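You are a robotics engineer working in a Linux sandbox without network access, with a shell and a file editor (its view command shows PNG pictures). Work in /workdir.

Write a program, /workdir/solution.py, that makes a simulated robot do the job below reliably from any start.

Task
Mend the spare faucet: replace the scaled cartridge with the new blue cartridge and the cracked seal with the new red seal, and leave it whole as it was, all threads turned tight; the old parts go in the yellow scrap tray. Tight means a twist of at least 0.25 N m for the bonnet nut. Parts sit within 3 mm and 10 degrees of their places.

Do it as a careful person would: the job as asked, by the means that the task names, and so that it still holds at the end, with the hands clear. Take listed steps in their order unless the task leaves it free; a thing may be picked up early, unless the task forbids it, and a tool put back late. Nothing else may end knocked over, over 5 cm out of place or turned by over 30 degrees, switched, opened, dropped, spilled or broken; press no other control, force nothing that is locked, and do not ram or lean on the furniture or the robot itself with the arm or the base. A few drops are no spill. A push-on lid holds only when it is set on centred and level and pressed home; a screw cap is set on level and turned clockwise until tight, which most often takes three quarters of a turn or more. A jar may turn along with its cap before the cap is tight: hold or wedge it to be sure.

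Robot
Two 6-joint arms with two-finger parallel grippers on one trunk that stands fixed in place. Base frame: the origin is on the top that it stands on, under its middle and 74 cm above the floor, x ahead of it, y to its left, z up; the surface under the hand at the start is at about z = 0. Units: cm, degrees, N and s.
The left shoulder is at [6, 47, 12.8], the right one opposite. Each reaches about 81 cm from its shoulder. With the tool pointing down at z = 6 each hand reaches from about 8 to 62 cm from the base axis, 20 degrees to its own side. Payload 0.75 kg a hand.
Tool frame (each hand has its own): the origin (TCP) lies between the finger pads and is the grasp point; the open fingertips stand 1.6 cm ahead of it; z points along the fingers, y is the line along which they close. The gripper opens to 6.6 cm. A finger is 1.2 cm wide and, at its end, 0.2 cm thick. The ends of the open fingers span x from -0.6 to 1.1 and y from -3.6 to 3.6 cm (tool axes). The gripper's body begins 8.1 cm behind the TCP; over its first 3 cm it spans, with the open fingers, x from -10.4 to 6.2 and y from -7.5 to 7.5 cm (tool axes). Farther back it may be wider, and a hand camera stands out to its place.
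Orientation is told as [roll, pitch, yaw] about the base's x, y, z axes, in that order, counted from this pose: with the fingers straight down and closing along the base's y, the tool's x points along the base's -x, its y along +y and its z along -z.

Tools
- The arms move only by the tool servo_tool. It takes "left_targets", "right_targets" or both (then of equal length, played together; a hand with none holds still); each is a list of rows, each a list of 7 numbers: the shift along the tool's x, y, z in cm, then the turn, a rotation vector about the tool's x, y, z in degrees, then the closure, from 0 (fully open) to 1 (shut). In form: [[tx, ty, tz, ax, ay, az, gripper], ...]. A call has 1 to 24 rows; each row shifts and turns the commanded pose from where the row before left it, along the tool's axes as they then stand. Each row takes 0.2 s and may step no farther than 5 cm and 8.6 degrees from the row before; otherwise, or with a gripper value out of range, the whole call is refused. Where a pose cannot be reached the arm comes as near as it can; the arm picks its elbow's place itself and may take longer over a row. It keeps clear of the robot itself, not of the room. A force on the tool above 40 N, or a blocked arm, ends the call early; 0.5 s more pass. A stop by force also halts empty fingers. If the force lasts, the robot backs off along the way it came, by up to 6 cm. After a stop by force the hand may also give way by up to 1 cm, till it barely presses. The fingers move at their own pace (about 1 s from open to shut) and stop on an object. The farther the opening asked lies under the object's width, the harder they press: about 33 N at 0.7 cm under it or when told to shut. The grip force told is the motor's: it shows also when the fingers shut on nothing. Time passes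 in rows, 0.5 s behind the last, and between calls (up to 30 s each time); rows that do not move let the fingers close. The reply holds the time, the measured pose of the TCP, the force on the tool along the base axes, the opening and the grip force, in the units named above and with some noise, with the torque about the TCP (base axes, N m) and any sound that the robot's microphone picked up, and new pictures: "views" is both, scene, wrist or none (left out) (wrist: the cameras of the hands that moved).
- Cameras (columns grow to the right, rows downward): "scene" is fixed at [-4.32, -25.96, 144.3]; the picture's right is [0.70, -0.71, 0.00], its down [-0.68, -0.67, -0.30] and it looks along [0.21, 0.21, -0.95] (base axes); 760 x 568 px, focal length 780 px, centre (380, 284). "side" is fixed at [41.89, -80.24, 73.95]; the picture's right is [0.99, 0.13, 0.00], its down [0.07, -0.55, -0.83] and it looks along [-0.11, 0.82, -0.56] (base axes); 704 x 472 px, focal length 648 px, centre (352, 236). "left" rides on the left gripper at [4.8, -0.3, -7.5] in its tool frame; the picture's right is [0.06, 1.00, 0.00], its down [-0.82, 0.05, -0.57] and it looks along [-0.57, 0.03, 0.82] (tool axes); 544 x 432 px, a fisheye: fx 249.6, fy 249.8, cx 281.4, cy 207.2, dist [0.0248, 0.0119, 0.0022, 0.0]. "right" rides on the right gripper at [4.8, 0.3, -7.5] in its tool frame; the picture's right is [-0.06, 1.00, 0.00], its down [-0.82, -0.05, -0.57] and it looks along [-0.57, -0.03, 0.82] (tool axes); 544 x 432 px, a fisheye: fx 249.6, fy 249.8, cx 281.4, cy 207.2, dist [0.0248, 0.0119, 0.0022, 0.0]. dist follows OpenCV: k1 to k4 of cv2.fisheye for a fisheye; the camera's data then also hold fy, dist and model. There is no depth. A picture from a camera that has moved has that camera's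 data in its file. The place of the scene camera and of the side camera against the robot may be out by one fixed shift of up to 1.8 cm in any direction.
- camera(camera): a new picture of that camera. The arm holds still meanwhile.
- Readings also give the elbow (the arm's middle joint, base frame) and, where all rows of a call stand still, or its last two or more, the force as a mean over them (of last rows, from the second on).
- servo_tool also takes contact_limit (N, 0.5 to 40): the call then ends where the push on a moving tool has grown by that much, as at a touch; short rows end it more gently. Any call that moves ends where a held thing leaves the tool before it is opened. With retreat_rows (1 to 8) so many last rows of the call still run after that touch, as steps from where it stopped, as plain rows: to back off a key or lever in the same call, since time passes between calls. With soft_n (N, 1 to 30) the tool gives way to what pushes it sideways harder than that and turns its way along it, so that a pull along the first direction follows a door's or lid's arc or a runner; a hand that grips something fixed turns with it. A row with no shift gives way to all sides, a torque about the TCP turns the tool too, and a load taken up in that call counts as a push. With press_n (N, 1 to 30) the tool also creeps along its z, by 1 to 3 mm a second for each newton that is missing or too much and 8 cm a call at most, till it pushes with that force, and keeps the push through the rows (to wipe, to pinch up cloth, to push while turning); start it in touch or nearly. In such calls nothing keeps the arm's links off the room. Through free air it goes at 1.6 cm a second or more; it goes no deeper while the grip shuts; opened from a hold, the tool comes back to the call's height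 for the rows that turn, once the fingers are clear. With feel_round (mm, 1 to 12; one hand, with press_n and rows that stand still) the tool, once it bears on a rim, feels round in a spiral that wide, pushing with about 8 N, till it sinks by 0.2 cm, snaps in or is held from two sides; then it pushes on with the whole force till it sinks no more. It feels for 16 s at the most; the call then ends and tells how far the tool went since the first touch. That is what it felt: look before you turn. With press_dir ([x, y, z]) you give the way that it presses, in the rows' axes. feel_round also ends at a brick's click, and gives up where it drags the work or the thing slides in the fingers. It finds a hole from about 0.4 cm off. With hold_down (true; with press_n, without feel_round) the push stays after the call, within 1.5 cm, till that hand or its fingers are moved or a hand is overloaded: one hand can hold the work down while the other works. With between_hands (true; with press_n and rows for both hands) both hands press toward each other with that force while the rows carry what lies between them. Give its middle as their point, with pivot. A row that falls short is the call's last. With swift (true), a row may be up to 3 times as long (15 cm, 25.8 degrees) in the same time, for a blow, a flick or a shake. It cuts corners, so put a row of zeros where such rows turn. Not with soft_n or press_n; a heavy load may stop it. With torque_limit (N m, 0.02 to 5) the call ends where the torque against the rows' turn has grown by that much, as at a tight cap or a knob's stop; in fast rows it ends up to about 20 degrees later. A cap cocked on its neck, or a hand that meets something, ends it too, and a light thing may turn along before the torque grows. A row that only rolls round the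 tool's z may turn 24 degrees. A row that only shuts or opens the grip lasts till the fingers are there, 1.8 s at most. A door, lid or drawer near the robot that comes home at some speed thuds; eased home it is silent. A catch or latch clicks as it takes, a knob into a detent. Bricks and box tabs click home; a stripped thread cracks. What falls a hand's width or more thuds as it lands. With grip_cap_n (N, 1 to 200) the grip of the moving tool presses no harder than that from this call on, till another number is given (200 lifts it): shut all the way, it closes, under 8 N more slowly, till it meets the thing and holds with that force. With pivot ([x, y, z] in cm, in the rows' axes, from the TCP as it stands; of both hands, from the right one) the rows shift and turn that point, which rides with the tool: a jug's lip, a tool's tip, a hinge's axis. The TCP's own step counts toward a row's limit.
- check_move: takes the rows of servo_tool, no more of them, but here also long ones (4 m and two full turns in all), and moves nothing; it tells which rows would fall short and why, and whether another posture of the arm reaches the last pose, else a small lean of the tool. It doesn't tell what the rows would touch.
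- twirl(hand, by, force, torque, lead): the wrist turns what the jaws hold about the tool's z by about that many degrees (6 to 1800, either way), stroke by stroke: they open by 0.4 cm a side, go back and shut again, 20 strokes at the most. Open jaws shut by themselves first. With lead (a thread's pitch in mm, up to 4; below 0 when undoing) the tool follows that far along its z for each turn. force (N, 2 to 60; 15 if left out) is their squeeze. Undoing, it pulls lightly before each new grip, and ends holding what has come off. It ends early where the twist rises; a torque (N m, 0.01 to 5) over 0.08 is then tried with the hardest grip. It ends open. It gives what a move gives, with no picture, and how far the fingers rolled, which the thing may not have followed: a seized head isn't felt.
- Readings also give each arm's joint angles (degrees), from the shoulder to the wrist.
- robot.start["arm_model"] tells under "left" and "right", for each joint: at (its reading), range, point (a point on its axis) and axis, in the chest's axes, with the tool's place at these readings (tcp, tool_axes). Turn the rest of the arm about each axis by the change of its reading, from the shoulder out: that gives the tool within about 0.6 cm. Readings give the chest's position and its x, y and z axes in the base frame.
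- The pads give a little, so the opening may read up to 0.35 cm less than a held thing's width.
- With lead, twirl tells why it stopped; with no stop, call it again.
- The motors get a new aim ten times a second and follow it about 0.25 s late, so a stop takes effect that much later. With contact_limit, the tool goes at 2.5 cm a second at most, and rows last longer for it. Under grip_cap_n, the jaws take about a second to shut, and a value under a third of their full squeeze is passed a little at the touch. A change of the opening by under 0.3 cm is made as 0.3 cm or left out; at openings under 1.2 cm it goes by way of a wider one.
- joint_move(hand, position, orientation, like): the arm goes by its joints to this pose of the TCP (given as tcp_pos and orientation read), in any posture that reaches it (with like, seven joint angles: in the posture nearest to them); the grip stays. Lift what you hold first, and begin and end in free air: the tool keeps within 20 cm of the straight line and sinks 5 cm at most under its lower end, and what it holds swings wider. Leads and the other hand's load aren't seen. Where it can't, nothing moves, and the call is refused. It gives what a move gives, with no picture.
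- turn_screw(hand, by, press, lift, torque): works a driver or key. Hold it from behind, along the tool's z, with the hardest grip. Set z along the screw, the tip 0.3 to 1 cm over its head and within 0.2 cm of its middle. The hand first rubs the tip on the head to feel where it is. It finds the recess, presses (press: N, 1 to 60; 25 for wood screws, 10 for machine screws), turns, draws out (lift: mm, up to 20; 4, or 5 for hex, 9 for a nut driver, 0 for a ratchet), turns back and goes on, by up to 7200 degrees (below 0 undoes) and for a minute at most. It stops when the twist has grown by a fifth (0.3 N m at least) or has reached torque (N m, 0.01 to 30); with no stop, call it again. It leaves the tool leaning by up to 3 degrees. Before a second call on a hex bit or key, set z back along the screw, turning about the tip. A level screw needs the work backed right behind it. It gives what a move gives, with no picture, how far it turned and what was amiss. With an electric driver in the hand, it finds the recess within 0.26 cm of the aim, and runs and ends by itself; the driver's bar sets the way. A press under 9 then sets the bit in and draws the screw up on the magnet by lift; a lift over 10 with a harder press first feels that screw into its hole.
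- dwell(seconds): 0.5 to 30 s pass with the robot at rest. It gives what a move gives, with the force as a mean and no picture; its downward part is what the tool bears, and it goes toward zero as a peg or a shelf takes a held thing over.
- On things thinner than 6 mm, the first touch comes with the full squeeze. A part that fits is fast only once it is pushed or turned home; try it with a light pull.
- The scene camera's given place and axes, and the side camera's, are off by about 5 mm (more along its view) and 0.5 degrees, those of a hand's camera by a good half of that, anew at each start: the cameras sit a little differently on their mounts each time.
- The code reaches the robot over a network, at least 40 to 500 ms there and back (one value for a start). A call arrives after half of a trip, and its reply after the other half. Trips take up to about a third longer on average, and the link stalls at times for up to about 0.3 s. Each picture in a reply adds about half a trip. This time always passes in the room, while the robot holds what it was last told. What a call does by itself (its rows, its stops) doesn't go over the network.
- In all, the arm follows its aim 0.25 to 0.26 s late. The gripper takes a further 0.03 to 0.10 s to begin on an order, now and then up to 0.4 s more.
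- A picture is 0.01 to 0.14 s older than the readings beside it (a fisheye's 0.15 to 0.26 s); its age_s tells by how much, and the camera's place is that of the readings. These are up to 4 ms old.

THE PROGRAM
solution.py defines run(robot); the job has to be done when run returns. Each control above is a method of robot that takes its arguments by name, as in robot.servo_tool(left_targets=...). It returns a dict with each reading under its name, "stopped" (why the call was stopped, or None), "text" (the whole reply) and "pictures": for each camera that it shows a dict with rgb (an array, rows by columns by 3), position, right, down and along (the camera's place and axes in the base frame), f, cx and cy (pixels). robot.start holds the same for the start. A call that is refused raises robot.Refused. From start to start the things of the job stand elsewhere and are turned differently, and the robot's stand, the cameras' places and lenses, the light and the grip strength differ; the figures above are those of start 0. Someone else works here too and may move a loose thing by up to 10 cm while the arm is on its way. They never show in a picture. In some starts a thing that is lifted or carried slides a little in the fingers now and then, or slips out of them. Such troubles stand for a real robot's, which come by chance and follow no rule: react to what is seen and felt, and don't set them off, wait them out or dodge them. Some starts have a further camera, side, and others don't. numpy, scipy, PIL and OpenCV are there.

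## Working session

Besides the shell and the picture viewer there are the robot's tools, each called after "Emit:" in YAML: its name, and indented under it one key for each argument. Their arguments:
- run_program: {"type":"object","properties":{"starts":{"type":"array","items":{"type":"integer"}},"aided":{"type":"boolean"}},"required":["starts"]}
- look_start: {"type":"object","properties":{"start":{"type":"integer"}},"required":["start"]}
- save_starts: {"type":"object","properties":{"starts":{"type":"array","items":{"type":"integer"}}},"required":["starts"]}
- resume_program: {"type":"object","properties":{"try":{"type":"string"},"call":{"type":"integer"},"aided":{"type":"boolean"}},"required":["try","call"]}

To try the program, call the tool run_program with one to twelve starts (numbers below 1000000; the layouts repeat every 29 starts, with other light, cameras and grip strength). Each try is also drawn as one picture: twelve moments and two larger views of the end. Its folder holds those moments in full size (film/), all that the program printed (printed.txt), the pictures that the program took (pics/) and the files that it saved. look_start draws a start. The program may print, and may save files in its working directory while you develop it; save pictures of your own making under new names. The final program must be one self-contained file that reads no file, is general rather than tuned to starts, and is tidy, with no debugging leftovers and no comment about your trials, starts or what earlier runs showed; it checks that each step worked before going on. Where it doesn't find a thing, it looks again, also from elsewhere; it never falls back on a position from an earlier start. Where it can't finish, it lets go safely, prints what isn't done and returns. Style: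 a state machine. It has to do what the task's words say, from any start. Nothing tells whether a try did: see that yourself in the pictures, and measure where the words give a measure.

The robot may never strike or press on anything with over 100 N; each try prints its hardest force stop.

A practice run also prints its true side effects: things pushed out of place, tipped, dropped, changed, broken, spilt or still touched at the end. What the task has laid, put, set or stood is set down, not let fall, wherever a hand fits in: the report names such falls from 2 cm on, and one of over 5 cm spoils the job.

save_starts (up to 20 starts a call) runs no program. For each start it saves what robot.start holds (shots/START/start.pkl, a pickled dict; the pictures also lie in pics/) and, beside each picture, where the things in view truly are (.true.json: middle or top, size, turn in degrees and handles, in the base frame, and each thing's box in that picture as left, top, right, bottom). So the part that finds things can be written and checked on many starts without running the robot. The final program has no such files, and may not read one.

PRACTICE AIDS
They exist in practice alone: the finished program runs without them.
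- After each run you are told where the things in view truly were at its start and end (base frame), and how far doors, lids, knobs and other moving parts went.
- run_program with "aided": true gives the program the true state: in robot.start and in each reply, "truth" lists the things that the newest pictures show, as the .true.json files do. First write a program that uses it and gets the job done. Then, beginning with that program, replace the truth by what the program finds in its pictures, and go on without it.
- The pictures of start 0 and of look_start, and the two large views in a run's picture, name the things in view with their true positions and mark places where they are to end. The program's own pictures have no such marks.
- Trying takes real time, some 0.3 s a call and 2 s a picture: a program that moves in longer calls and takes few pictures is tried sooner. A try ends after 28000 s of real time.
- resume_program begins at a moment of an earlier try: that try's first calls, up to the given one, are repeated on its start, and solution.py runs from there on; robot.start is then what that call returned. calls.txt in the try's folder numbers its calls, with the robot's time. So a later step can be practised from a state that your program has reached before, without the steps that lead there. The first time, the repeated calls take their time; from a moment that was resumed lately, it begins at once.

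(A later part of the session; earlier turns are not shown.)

View /workdir/pics/m.png

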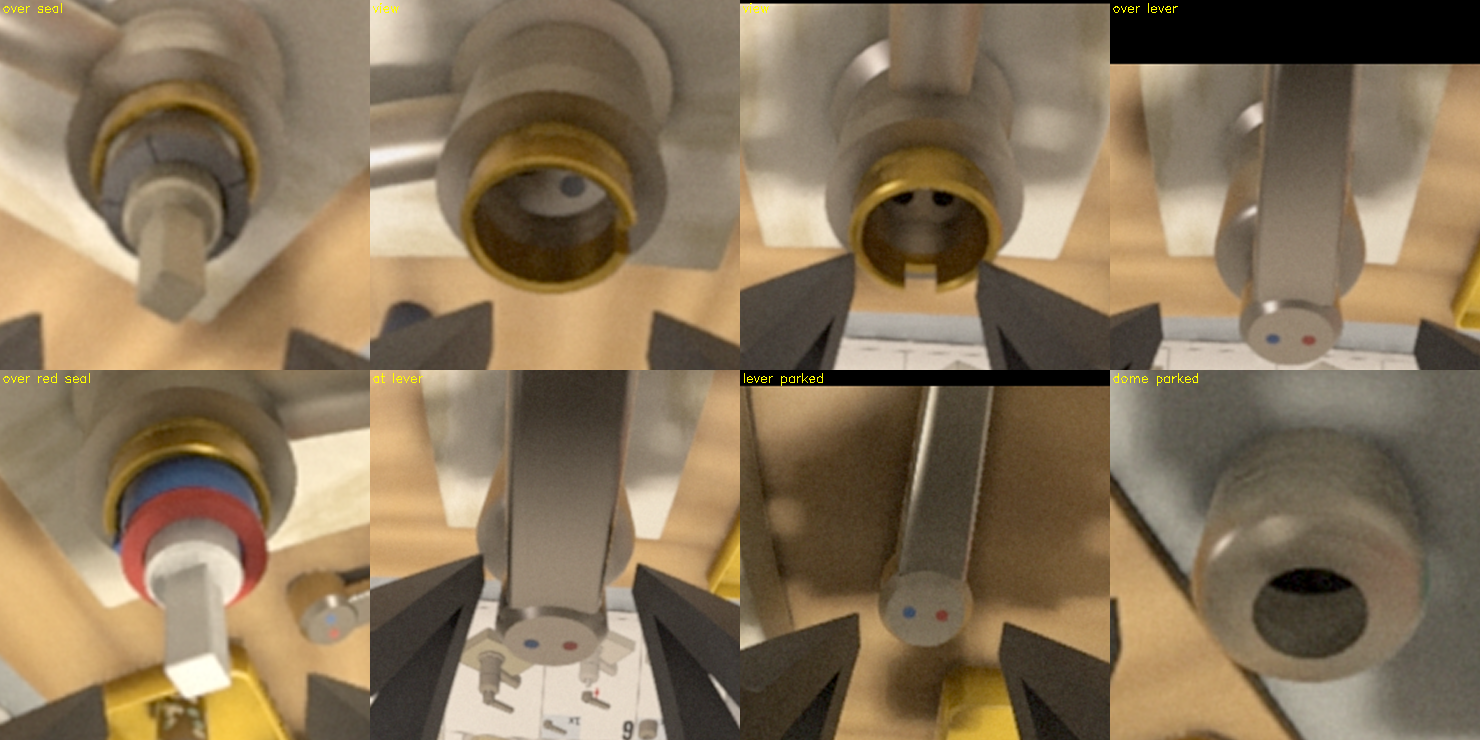

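```bash
cd /workdir; ls; wc -l src/*.py *.py
```

```text
__pycache__
board.py
build.py
data.py
dev_head.py
dims.py
exp1.py
exp2.py
exp3.py
fake.py
fing.py
kin.py
lib.py
logs.py
mont.py
pics
runs
shots
show.sh
solution.py
src
start0
t1.py
t2.py
vis.py
   175 src/a_base.py
   148 src/b_board.py
   123 src/c_solids.py
   157 src/d_arm.py
    89 board.py
    10 build.py
    10 data.py
    18 dev_head.py
    63 dims.py
    62 exp1.py
    83 exp2.py
   157 exp3.py
    37 fake.py
    33 fing.py
    41 kin.py
   621 lib.py
    25 logs.py
    22 mont.py
   641 solution.py
    33 t1.py
    29 t2.py
    31 vis.py
  2608 total
```

```bash
cd /workdir; cat src/a_base.py
```

```text
import cv2
import numpy as np

UP = np.array([0.0, 0.0, 1.0])
FULL_OPEN = 6.6


# ---------------------------------------------------------------- geometry

def rot(v):
    return cv2.Rodrigues(np.asarray(v, float))[0]


def rot_vector(R):
    return cv2.Rodrigues(np.ascontiguousarray(R))[0].ravel()


def rot_z(degrees):
    return rot(UP * np.radians(degrees))


def nearest_rotation(M):
    u, _, v = np.linalg.svd(M)
    return u @ v


def unit(v):
    return v / (np.linalg.norm(v, axis=-1, keepdims=True) + 1e-9)


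def wrap(degrees, period=360):
    return (degrees + period / 2) % period - period / 2


def bearing(v):
    return np.degrees(np.arctan2(v[1], v[0]))


def attitude(heading, lean=0.0):
    """Tool axes: fingers down, their tips swung by `lean` toward `heading`, the jaws closing level."""
    return rot_z(heading) @ rot([0, -np.radians(lean), 0]) @ np.diag([-1.0, 1.0, -1.0])


def read_pose(reply, side):
    roll, pitch, yaw = np.radians(reply[side + "_orientation"])
    R = rot([0, 0, yaw]) @ rot([0, pitch, 0]) @ rot([roll, 0, 0]) @ attitude(0)
    return np.array(reply[side + "_tcp_pos"], float), R


def sample(image, uv):
    """Bilinear values of a picture at pixel positions of any shape; zero outside it."""
    flat = uv.reshape(-1, 2)
    grid = np.zeros((-(-max(len(flat), 1) // 1024) * 1024, 2), np.float32)
    grid[:len(flat)] = np.clip(flat, -9, 9999)
    out = cv2.remap(image, grid.reshape(-1, 1024, 2), None, cv2.INTER_LINEAR)
    return out.reshape(-1, *image.shape[2:])[:len(flat)].reshape(*uv.shape[:-1], *image.shape[2:])


class Kinematics:
    """The arm's six turning joints, as robot.start describes them."""
    JOINTS = [0, 1, 3, 4, 5, 6]

    def __init__(self, start, side):
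        model = start["arm_model"][side]
        chest = np.array(start["chest position"])
        self.home = np.radians(model["at"])[self.JOINTS]
        self.limits = np.radians(model["range"])[self.JOINTS]
        self.points = np.array(model["point"])[self.JOINTS] + chest
        self.axes = unit(np.array(model["axis"])[self.JOINTS])
        self.tcp = np.array(model["tcp"]) + chest
        self.tool = nearest_rotation(np.array(model["tool_axes"]).T)

    def forward(self, q):
        """The tool's position, its axes and its Jacobian."""
        R, t, axes, points = np.eye(3), np.zeros(3), np.empty((6, 3)), np.empty((6, 3))
        for i in range(6):
            axes[i], points[i] = R @ self.axes[i], R @ self.points[i] + t
            R = R @ rot(self.axes[i] * (q[i] - self.home[i]))
            t = points[i] - R @ self.points[i]
        p = R @ self.tcp + t
        return p, R @ self.tool, np.vstack([np.cross(axes, p - points).T, axes.T])

    def inverse(self, p, R, q):
        """Joint angles near q for a pose, and by how much they miss it."""
        q = np.array(q, float)
        for _ in range(30):
            p_now, R_now, J = self.forward(q)
            miss = np.r_[p - p_now, 20 * rot_vector(R @ R_now.T)]
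            if np.abs(miss).max() < 2e-3:
                break
            J[3:] *= 20
            step = np.linalg.solve(J.T @ J + 0.3 * np.eye(6), J.T @ miss)
            q += step * min(1.0, 0.4 / np.abs(step).max())
            q[2] = max(q[2], np.radians(14))
        return q, np.linalg.norm(miss)


class View:
    """One picture with its camera: position p and axes R (right, down, along)."""

    def __init__(self, picture):
        self.p = np.array(picture["position"], float)
        self.R = nearest_rotation(np.array([picture["right"], picture["down"], picture["along"]], float).T)
        self.focal = np.array([picture["f"], picture.get("fy", picture["f"])])
        self.centre = np.array([picture["cx"], picture["cy"]]) - 0.5
        self.dist = picture.get("dist")
        self.rgb = np.asarray(picture["rgb"], np.float32)
        self.soft = cv2.GaussianBlur(self.rgb, (0, 0), 1.0)
        red, green, blue = cv2.split(self.soft)
        self.value = np.maximum(np.maximum(red, green), blue)
        self.warmth = (red - blue) / (red + blue + 20)
        level = np.percentile(self.value[::6, ::6], 85)
        dark = (self.value < 22) | ((self.value < 0.3 * level) & (self.warmth < 0.25))
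        self.lit = 1 - cv2.dilate(dark.astype(np.uint8), np.ones((5, 5), np.uint8)).astype(np.float32)
        self.crisp = cv2.GaussianBlur(self.rgb, (0, 0), 0.7)
        gx, gy = (cv2.Sobel(self.soft, -1, *way, scale=0.125) for way in ((1, 0), (0, 1)))
        xx, yy, xy = (cv2.GaussianBlur((a * b).sum(-1), (0, 0), 0.8) for a, b in ((gx, gx), (gy, gy), (gx, gy)))
        self.noise = max(1.0, 1.5 * float(np.sqrt(np.median((xx + yy)[::4, ::4][self.lit[::4, ::4] > 0]))))
        self.grain = np.dstack([xx - yy, 2 * xy]) / (xx + yy + (1.5 * self.noise) ** 2)[..., None]
        self.clear = np.ones_like(self.value)

    def mask_hand(self, eye, width):
        """Leaves out the fingers and the dark corners; `eye` is the camera's pose in the tool frame."""
        cv2.circle(self.clear, tuple(int(v) for v in self.centre), 480, 0.0, 400)
        for sign in (-1, 1):
            corners = (FINGER + [0, width / 2, 0]) * [1, sign, 1]
            back, tip, heel, root = self.project(self.p + (corners - eye[0]) @ eye[1] @ self.R.T)
            shape = np.int32([back, tip, heel, root, root + 4 * (root - heel), back + [600 * sign, 600], back + [600 * sign, 0]])
            cv2.fillPoly(self.clear, [shape], 0.0)
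            cv2.polylines(self.clear, [shape], True, 0.0, 6)

    def _bend(self, angle):
        k, a = self.dist, angle * angle
        return 1 + a * (k[0] + a * (k[1] + a * (k[2] + a * k[3])))

    def project(self, points):
        X = (points - self.p) @ self.R
        if self.dist is None:
            return X[..., :2] / np.maximum(X[..., 2:], 1e-3) * self.focal + self.centre
        radius = np.hypot(X[..., 0], X[..., 1]) + 1e-9
        angle = np.arctan2(radius, X[..., 2])
        return X[..., :2] * (angle * self._bend(angle) / radius)[..., None] * self.focal + self.centre

    def rays(self, uv):
        m = (np.asarray(uv, float) - self.centre) / self.focal
        if self.dist is None:
            return unit(np.concatenate([m, np.ones_like(m[..., :1])], -1)) @ self.R.T
        radius = np.linalg.norm(m, axis=-1, keepdims=True) + 1e-9
        angle = radius
        for _ in range(6):
            angle = radius / self._bend(angle)
        return np.concatenate([m * np.sin(angle) / radius, np.cos(angle)], -1) @ self.R.T

    def at_height(self, uv, z):
        d = self.rays(uv)
        return self.p + d * (z - self.p[2]) / d[..., 2:]

    def edge_frame(self, points, tangents, outward):
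        """Pixels of edge points, their outward normals in the picture, and pixels per cm of shift."""
        uv = self.project(points)
        slope = np.stack([self.project(points + 1e-3 * e) - uv for e in np.eye(3)], -1) * 1e3
        along = unit(np.einsum("nij,nj->ni", slope, tangents))
        normal = np.c_[along[:, 1], -along[:, 0]]
        normal *= np.where(np.einsum("ni,nij,nj->n", normal, slope, outward) < 0, -1, 1)[:, None]
        return uv, normal, np.einsum("ni,nij->nj", normal, slope)


def profiles(image, uv, normal, steps):
    return sample(image, uv[:, None] + steps[None, :, None] * normal[:, None])


def peak_centre(strength, steps):
    """Where along each profile its strongest rise lies, to a fraction of a pixel."""
    top = np.maximum(strength - 0.4 * strength.max(1, keepdims=True), 0) * (strength > 0)
    return (top * steps).sum(1) / (top.sum(1) + 1e-6)
```

```bash
cd /workdir; cat src/b_board.py src/c_solids.py
```

```text
# ---------------------------------------------------------------- the board as a landmark
# The work frame has its origin on the table under the faucet's axis, x away from the spout.
# Boxes are (x from, x to, y from, y to, top).

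BOARD = (-11.5, 15.5, -29.0, 29.0, 0.9)
SLAB = (-9.93, 6.93, -7.43, 7.43, 3.65)
TRAY = (3.0, 13.0, 14.0, 27.0, 3.4)
COLUMN = (-2.8, 2.8, -2.8, 2.8, 14.0)
SPOUT = (-10.0, 0.0, -1.3, 1.3, 9.5)


def box_rim(box, spacing):
    """Points along a box's top edges, with their outward normals."""
    x0, x1, y0, y1, top = box
    corners = np.array([[x0, y0, top], [x1, y0, top], [x1, y1, top], [x0, y1, top]])
    points, normals = [], []
    for a, b in zip(corners, np.roll(corners, -1, 0)):
        length = np.linalg.norm(b - a)
        t = np.linspace(0.6, length - 0.6, int(length / spacing))[:, None] / length
        points.append(a + t * (b - a))
        normals.append(np.tile(np.cross(b - a, UP) / length, (len(t), 1)))
    return np.vstack(points), np.vstack(normals)


BOARD_RIM, SLAB_RIM = box_rim(BOARD, 0.6), box_rim(SLAB, 0.35)


BODY = np.zeros(3)


def hidden_by(box, points, eye, foot=0.0, margin=0.4):
    ray = eye - points
    ray = np.where(np.abs(ray) < 1e-6, 1e-6, ray)
    a = (np.array([box[0] - margin, box[2] - margin, foot]) - points) / ray
    b = (np.array([box[1] + margin, box[3] + margin, box[4] + margin / 2]) - points) / ray
    enter, leave = np.minimum(a, b).max(-1), np.maximum(a, b).min(-1)
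    return (enter < leave) & (leave > 0)


def landmark_edges(eye):
    """Edges seen from `eye`: points, normals that leave the wood, and 0 for the board's outline,
    1 for the slab against the wood, 2 for the slab's top against its own side."""
    points, normals = BOARD_RIM[0].copy(), BOARD_RIM[1]
    points[((eye - points) * normals).sum(1) > 0, 2] = 0
    seen = ~hidden_by(SLAB, points, eye) & ~hidden_by(TRAY, points, eye)
    top, out = SLAB_RIM[0] @ rot_z(BODY[2]).T + [BODY[0], BODY[1], 0], SLAB_RIM[1] @ rot_z(BODY[2]).T
    facing = ((eye - top) * out).sum(1) / (eye[2] - SLAB[4])
    behind = top + (top - eye) * (SLAB[4] - BOARD[4]) / (eye[2] - SLAB[4])
    clear = ((facing < -0.02) & (behind[:, 0] > BOARD[0] + 0.4)) | (facing > 0.15)
    kind = np.r_[np.zeros(seen.sum()), np.where(facing[clear] > 0, 2, 1)]
    points, normals = np.vstack([points[seen], top[clear]]), np.vstack([normals[seen], -out[clear]])
    free = ~hidden_by(COLUMN, points, eye, 0, 0.2) & ~hidden_by(SPOUT, points, eye, 4, 0.2)
    return points[free], normals[free], kind[free]


def turn_toward_landmarks(view, span):
    """Turns the view, by up to `span` degrees about each axis, till the wood's outline fits."""
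    points, normals, kind = landmark_edges(view.p)
    points, normals = points[kind < 2][::3], normals[kind < 2][::3]
    uv, normal, _ = view.edge_frame(points, np.cross(normals, UP), normals)
    slope = np.stack([view.project(points - 1e-3 * np.cross(e, points - view.p)) - uv for e in np.eye(3)], -1) * 1e3
    angles = np.radians(np.arange(-span, span + 0.1, 1.5))
    turns = np.stack(np.meshgrid(angles, angles, angles), -1).reshape(-1, 3)
    moved = uv + (turns @ slope.reshape(-1, 3).T).reshape(len(turns), -1, 2)
    maps = np.dstack([view.warmth, view.lit])
    inner, outer = sample(maps, moved - 6 * normal), sample(maps, moved + 6 * normal)
    score = (np.clip(inner[..., 0] - outer[..., 0], -0.15, 0.15) * inner[..., 1] * outer[..., 1]).sum(1)
    view.R = rot(turns[score.argmax()]) @ view.R


def find_landmarks(view, uv, normal, kind, reach):
    """How far along its normal each edge is seen from its pixel, and whether it is seen at all."""
    steps = np.arange(-reach - 5, reach + 5.1)
    warmth, lit = profiles(view.warmth, uv, normal, steps), profiles(view.lit, uv, normal, steps) > 0.99
    shade = -0.4 * np.log(profiles(view.soft, uv, normal, steps)[..., 2] + 15)
    level = np.where(kind[:, None] == 2, shade, warmth)
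    lit |= (kind[:, None] == 2) & lit[:, -1:]
    drop = (level[:, 3:-7] + level[:, 2:-8] - level[:, 7:-3] - level[:, 8:-2]) / 2
    drop *= lit[:, 1:-9] & lit[:, 5:-5] & lit[:, 9:-1]
    best = (np.minimum(drop, 0.25) + 0.2 * drop - 0.02 * np.abs(steps[5:-5]) / reach).argmax(1)
    offset = steps[5:-5][best]
    fine = np.arange(-5, 5.1, 0.5)
    colour = profiles(view.rgb, uv + offset[:, None] * normal, normal, fine)
    ground = colour[:, -3:, 0].sum(1) / (colour[:, -3:, 2].sum(1) + 1)
    level = np.where(kind[:, None] == 0, colour[..., 0] - ground[:, None] * colour[..., 2], -colour[..., 2])
    offset = offset + peak_centre((level[:, :-2] - level[:, 2:]) * np.exp(-fine[1:-1] ** 2 / 32), fine[1:-1])
    return offset, drop[np.arange(len(drop)), best] > 0.06


def fit_landmarks(view, spread, reaches):
    """Corrects the view's pose by the landmarks. `spread` is the covariance of the pose as it was given.
    Returns the correction, what the picture tells about it (inverse covariance) and how many points fit."""
    p0, R0, prior = view.p.copy(), view.R.copy(), np.linalg.inv(spread)
    doubt = np.degrees(np.sqrt(np.diag(spread)[3:].max()))
    if doubt > 2.2:
        turn_toward_landmarks(view, 10.5)
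    for reach in reaches:
        points, normals, kind = landmark_edges(view.p)
        uv, normal, gain = view.edge_frame(points, np.cross(normals, UP), normals)
        offset, seen = find_landmarks(view, uv, normal, kind, reach)
        points, normal, gain, kind = points[seen], normal[seen], gain[seen], kind[seen]
        found = uv[seen] + offset[seen, None] * normal
        J = np.c_[-gain, np.cross(gain, points - view.p)]
        for scale in reach / np.array([2.0, 3.0, 4.0]):
            miss = ((found - view.project(points)) * normal).sum(1)
            weight = np.where(kind == 0, 0.3, 0.15) / (1 + (miss / max(scale, 1.0)) ** 2) ** 2
            told = J.T @ (J * weight[:, None])
            change = np.r_[view.p - p0, rot_vector(view.R @ R0.T)]
            step = np.linalg.solve(told + prior, J.T @ (weight * miss) - prior @ change)
            view.p, view.R = view.p + step[:3], rot(step[3:]) @ view.R
    view.dbg = dict(found=found, normal=normal, miss=miss, kind=kind, points=points)  # DEV
    return change + step, told, int((np.abs(miss) < 1.2).sum())


# One finger's corners in the tool frame, y counted outward from its pad: back, tip, tip, pad's edge.
FINGER = np.array([[1.108, 1.6, -0.501], [0.876, 0.0, 1.614], [-0.161, 0.0, 1.617], [-0.722, 0.052, -1.141]])


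def fit_mount(view, width):
    """Shifts a view given in the tool frame till the fingers' outline fits; returns how well they were seen."""
    points, tangents, outward = [], [], []
    for sign in (-1, 1):
        corner = (FINGER + [0, width / 2, 0]) * [1, sign, 1]
        for a, b, t, out in ((1, 0, np.linspace(0.12, 1, 14), [1, 0, 1]), (1, 2, np.linspace(0.2, 0.8, 8), [0, -sign, 0]),
                             (2, 3, np.linspace(0.08, 1, 14), [0, -sign, 0])):
            points.append(corner[a] + t[:, None] * (corner[b] - corner[a]))
            tangents.append(np.tile(corner[b] - corner[a], (len(t), 1)))
            outward.append(np.tile(out, (len(t), 1)))
    edges = np.vstack(points), np.vstack(tangents), np.vstack(outward)
    uv, normal, gain = view.edge_frame(*edges)
    span = np.arange(-0.8, 0.81, 0.08)
    shifts = np.stack(np.meshgrid(span, span, span[::2]), -1).reshape(-1, 3)
    slope = np.stack([view.project(edges[0] - 1e-3 * e) - uv for e in np.eye(3)], -1) * 1e3
    moved = uv + (shifts @ slope.reshape(-1, 3).T).reshape(len(shifts), -1, 2)
    level = np.log(view.value + 15)
    inner = sample(level, moved - 2.5 * normal)
    score = np.clip(sample(level, moved + 2.5 * normal) - inner, -0.3, 0.7).sum(1) - 0.5 * inner.sum(1)
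    view.p = view.p + shifts[score.argmax()]
    steps = np.arange(-4, 4.1, 0.5)
    for scale in (2.0, 0.8, 0.8):
        uv, normal, gain = view.edge_frame(*edges)
        grey = profiles(view.rgb, uv, normal, steps).mean(-1)
        miss = peak_centre(grey[:, 2:] - grey[:, :-2], steps[1:-1])
        weight = np.clip((grey[:, -3:] - grey[:, :3]).mean(1) / 25, 0, 1) ** 2 / (1 + (miss / scale) ** 2)
        view.p = view.p - np.linalg.solve(gain.T @ (gain * weight[:, None]) + np.eye(3), gain.T @ (weight * miss))
    return weight.mean()


# ---------------------------------------------------------------- solids and their edges

class Solid:
    """A rigid shape. Each row of `edges` is a point, its tangent, the normals of the two faces that meet
    there and 1 for a crease; `bulk` holds tests that tell which points lie inside."""

    def __init__(self, edges, bulk):
        self.edges, self.bulk = edges, bulk

    def __add__(self, other):
        return Solid(np.vstack([self.edges, other.edges]), self.bulk + other.bulk)

    def moved(self, shift, R=np.eye(3)):
        edges = self.edges.copy()
        edges[:, :12] = (edges[:, :12].reshape(-1, 3) @ R.T).reshape(-1, 12)
        edges[:, :3] += shift
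        return Solid(edges, [lambda X, test=test: test((X - shift) @ R) for test in self.bulk])

    def unseen(self):
        """The same bulk with no edges: it only hides others."""
        return Solid(self.edges[:0], self.bulk)

    def hides(self, points, eye):
        X = points[:, None] + unit(eye - points)[:, None] * (0.12 * 1.33 ** np.arange(16))[:, None]
        return np.any([test(X).any(1) for test in self.bulk], 0)

    def outline(self, eye):
        """The rows of `edges` that show from `eye`."""
        ray = eye - self.edges[:, :3]
        one, other = (ray * self.edges[:, 6:9]).sum(1) > 0, (ray * self.edges[:, 9:12]).sum(1) > 0
        rows = np.flatnonzero((one != other) | (one & (self.edges[:, 12] > 0)))
        return rows[~self.hides(self.edges[rows, :3], eye)]


def turned(*profile, spacing=0.2):
    """A solid about z. The profile runs up the outside and in over the top: (radius, height, crease)."""
    r, z, crease = np.array(profile, float).T
    faces = np.vstack([[0, -1], unit(np.c_[np.diff(z), -np.diff(r)])])
    angle = np.arange(48) * np.pi / 24

    def ring(radial, axial, by=0.0):
        return np.c_[radial * np.cos(angle + by), radial * np.sin(angle + by), np.full(48, axial)]

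    rows = []
    for k in range(len(r) - 1):
        rim = np.c_[ring(r[k], z[k]), ring(1, 0, np.pi / 2), ring(*faces[k]), ring(*faces[k + 1]), np.full(48, crease[k])]
        rows.append(rim[::1 if r[k] > 1.2 else 2] if crease[k] >= 0 else rim[:0])
        count = round((z[k + 1] - z[k]) / spacing) if r[k + 1] > 0 else 0
        for t in (np.arange(count) + 0.5) / max(count, 1):
            rows.append(np.c_[ring(r[k] + t * (r[k + 1] - r[k]), z[k] + t * (z[k + 1] - z[k])),
                              ring(-faces[k + 1, 1], faces[k + 1, 0]), ring(*faces[k + 1], -np.pi / 48),
                              ring(*faces[k + 1], np.pi / 48), np.zeros(48)])
    top = z.argmax() + 1
    return Solid(np.vstack(rows), [lambda X: np.hypot(X[..., 0], X[..., 1]) < np.interp(X[..., 2], z[:top], r[:top], 0, 0) - 0.04])


def block(x0, x1, y0, y1, z0, z1, spacing=0.2):
    middle, half, axes, rows = np.array([x0 + x1, y0 + y1, z0 + z1]) / 2, np.array([x1 - x0, y1 - y0, z1 - z0]) / 2, np.eye(3), []
    for k in range(3):
        count = max(round(2 * half[k] / spacing), 1)
        for t in (2 * np.arange(count) + 1) / count - 1:
            rows += [[*middle + half * (t * axes[k] + a + b), *axes[k], *a, *b, 1]
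                     for a in (axes[k - 1], -axes[k - 1]) for b in (axes[k - 2], -axes[k - 2])]
    return Solid(np.array(rows), [lambda X: (np.abs(X - middle) < half - 0.04).all(-1)])


def edge_pixels(view, solid, p, R, cover):
    """Points and tangents of the solid's edges that show in the view, in the solid's own axes."""
    rows = solid.edges[solid.outline((view.p - p) @ R)]
    points = rows[:, :3] @ R.T + p
    clear = sample(view.clear, view.project(points)) > 0.5
    if cover is not None:
        clear &= ~cover.hides(points, view.p)
    return rows[clear, :3], rows[clear, 3:6]


def search_solid(view, solid, p, R, shifts, cover=None, most=160):
    """For each shift, how well the picture's edges run along the solid's (-1 to 1)."""
    points, tangents = edge_pixels(view, solid, p, R, cover)
    if len(points) < 12:
        return np.full(len(shifts), -1.0)
    points, tangents = (a[::len(points) // most + 1] @ R.T for a in (points, tangents))
    along = unit(view.project(p + points + 0.01 * tangents) - view.project(p + points))
    across = np.c_[along[:, 1] ** 2 - along[:, 0] ** 2, -2 * along[:, 0] * along[:, 1]]
    return (sample(view.grain, view.project(p + points + shifts[:, None])) * across).sum((1, 2)) / (len(points) + 10)


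def fit_solid(view, solid, p, R, spread, cover=None, reaches=(3.0, 2.0, 1.5), start=None):
    """The pose near (p, R) at which the solid's edges fit best, and the share of them that is seen there.
    `spread` is the covariance of the shift and the turn."""
    p0, R0, prior = p, R, np.linalg.inv(spread)
    p, R = start or (p, R)
    share = 0.0
    for reach in reaches:
        points, tangents = (a @ R.T for a in edge_pixels(view, solid, p, R, cover))
        if len(points) < 12:
            return p, R, 0.0
        uv, normal, gain = view.edge_frame(points + p, tangents, np.cross(tangents, view.p - p))
        steps = np.arange(-reach - 1.5, reach + 1.6, 0.5)
        colour = profiles(view.crisp, uv, normal, steps)
        rise = np.linalg.norm(colour[:, 2:] - colour[:, :-2], axis=-1)
        left, here, right = rise[:, :-2], rise[:, 1:-1], rise[:, 2:]
        peaks = (here >= left) * (here > right) * here / (here + 3 * view.noise)
        best = np.arange(len(uv)), (peaks * np.exp(-0.5 * (steps[2:-2] / reach) ** 2)).argmax(1)
        found = steps[2:-2][best[1]] + 0.25 * np.clip((right - left)[best] / ((2 * here - left - right)[best] + 1e-6), -1, 1)
        trust = np.clip(2.5 * peaks[best] - 0.6, 0, 1)
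        J = np.c_[gain, np.cross(points, gain)]
        change, step = np.r_[p - p0, rot_vector(R @ R0.T)], np.zeros(6)
        for _ in range(4):
            miss = found - J @ step
            weight = trust / (1 + (miss / (0.6 * reach)) ** 2) ** 2
            step = np.linalg.solve(J.T @ (J * weight[:, None]) + prior, J.T @ (weight * found) - prior @ change)
        p, R = p + step[:3], rot(step[3:]) @ R
        share = float((trust * (np.abs(miss) < 0.8)).sum() / (len(miss) + 10))
    view.dbg = dict(miss=miss, weight=weight, J=J, gain=gain, uv=uv + found[:, None] * normal)  # DEV
    return p, R, share


def grid(span, step, depth=0.0):
    flat = np.arange(-span, span + step / 2, step)
    return np.stack(np.meshgrid(flat, flat, np.linspace(-depth, depth, 1 + 2 * round(depth / step))), -1).reshape(-1, 3)
```

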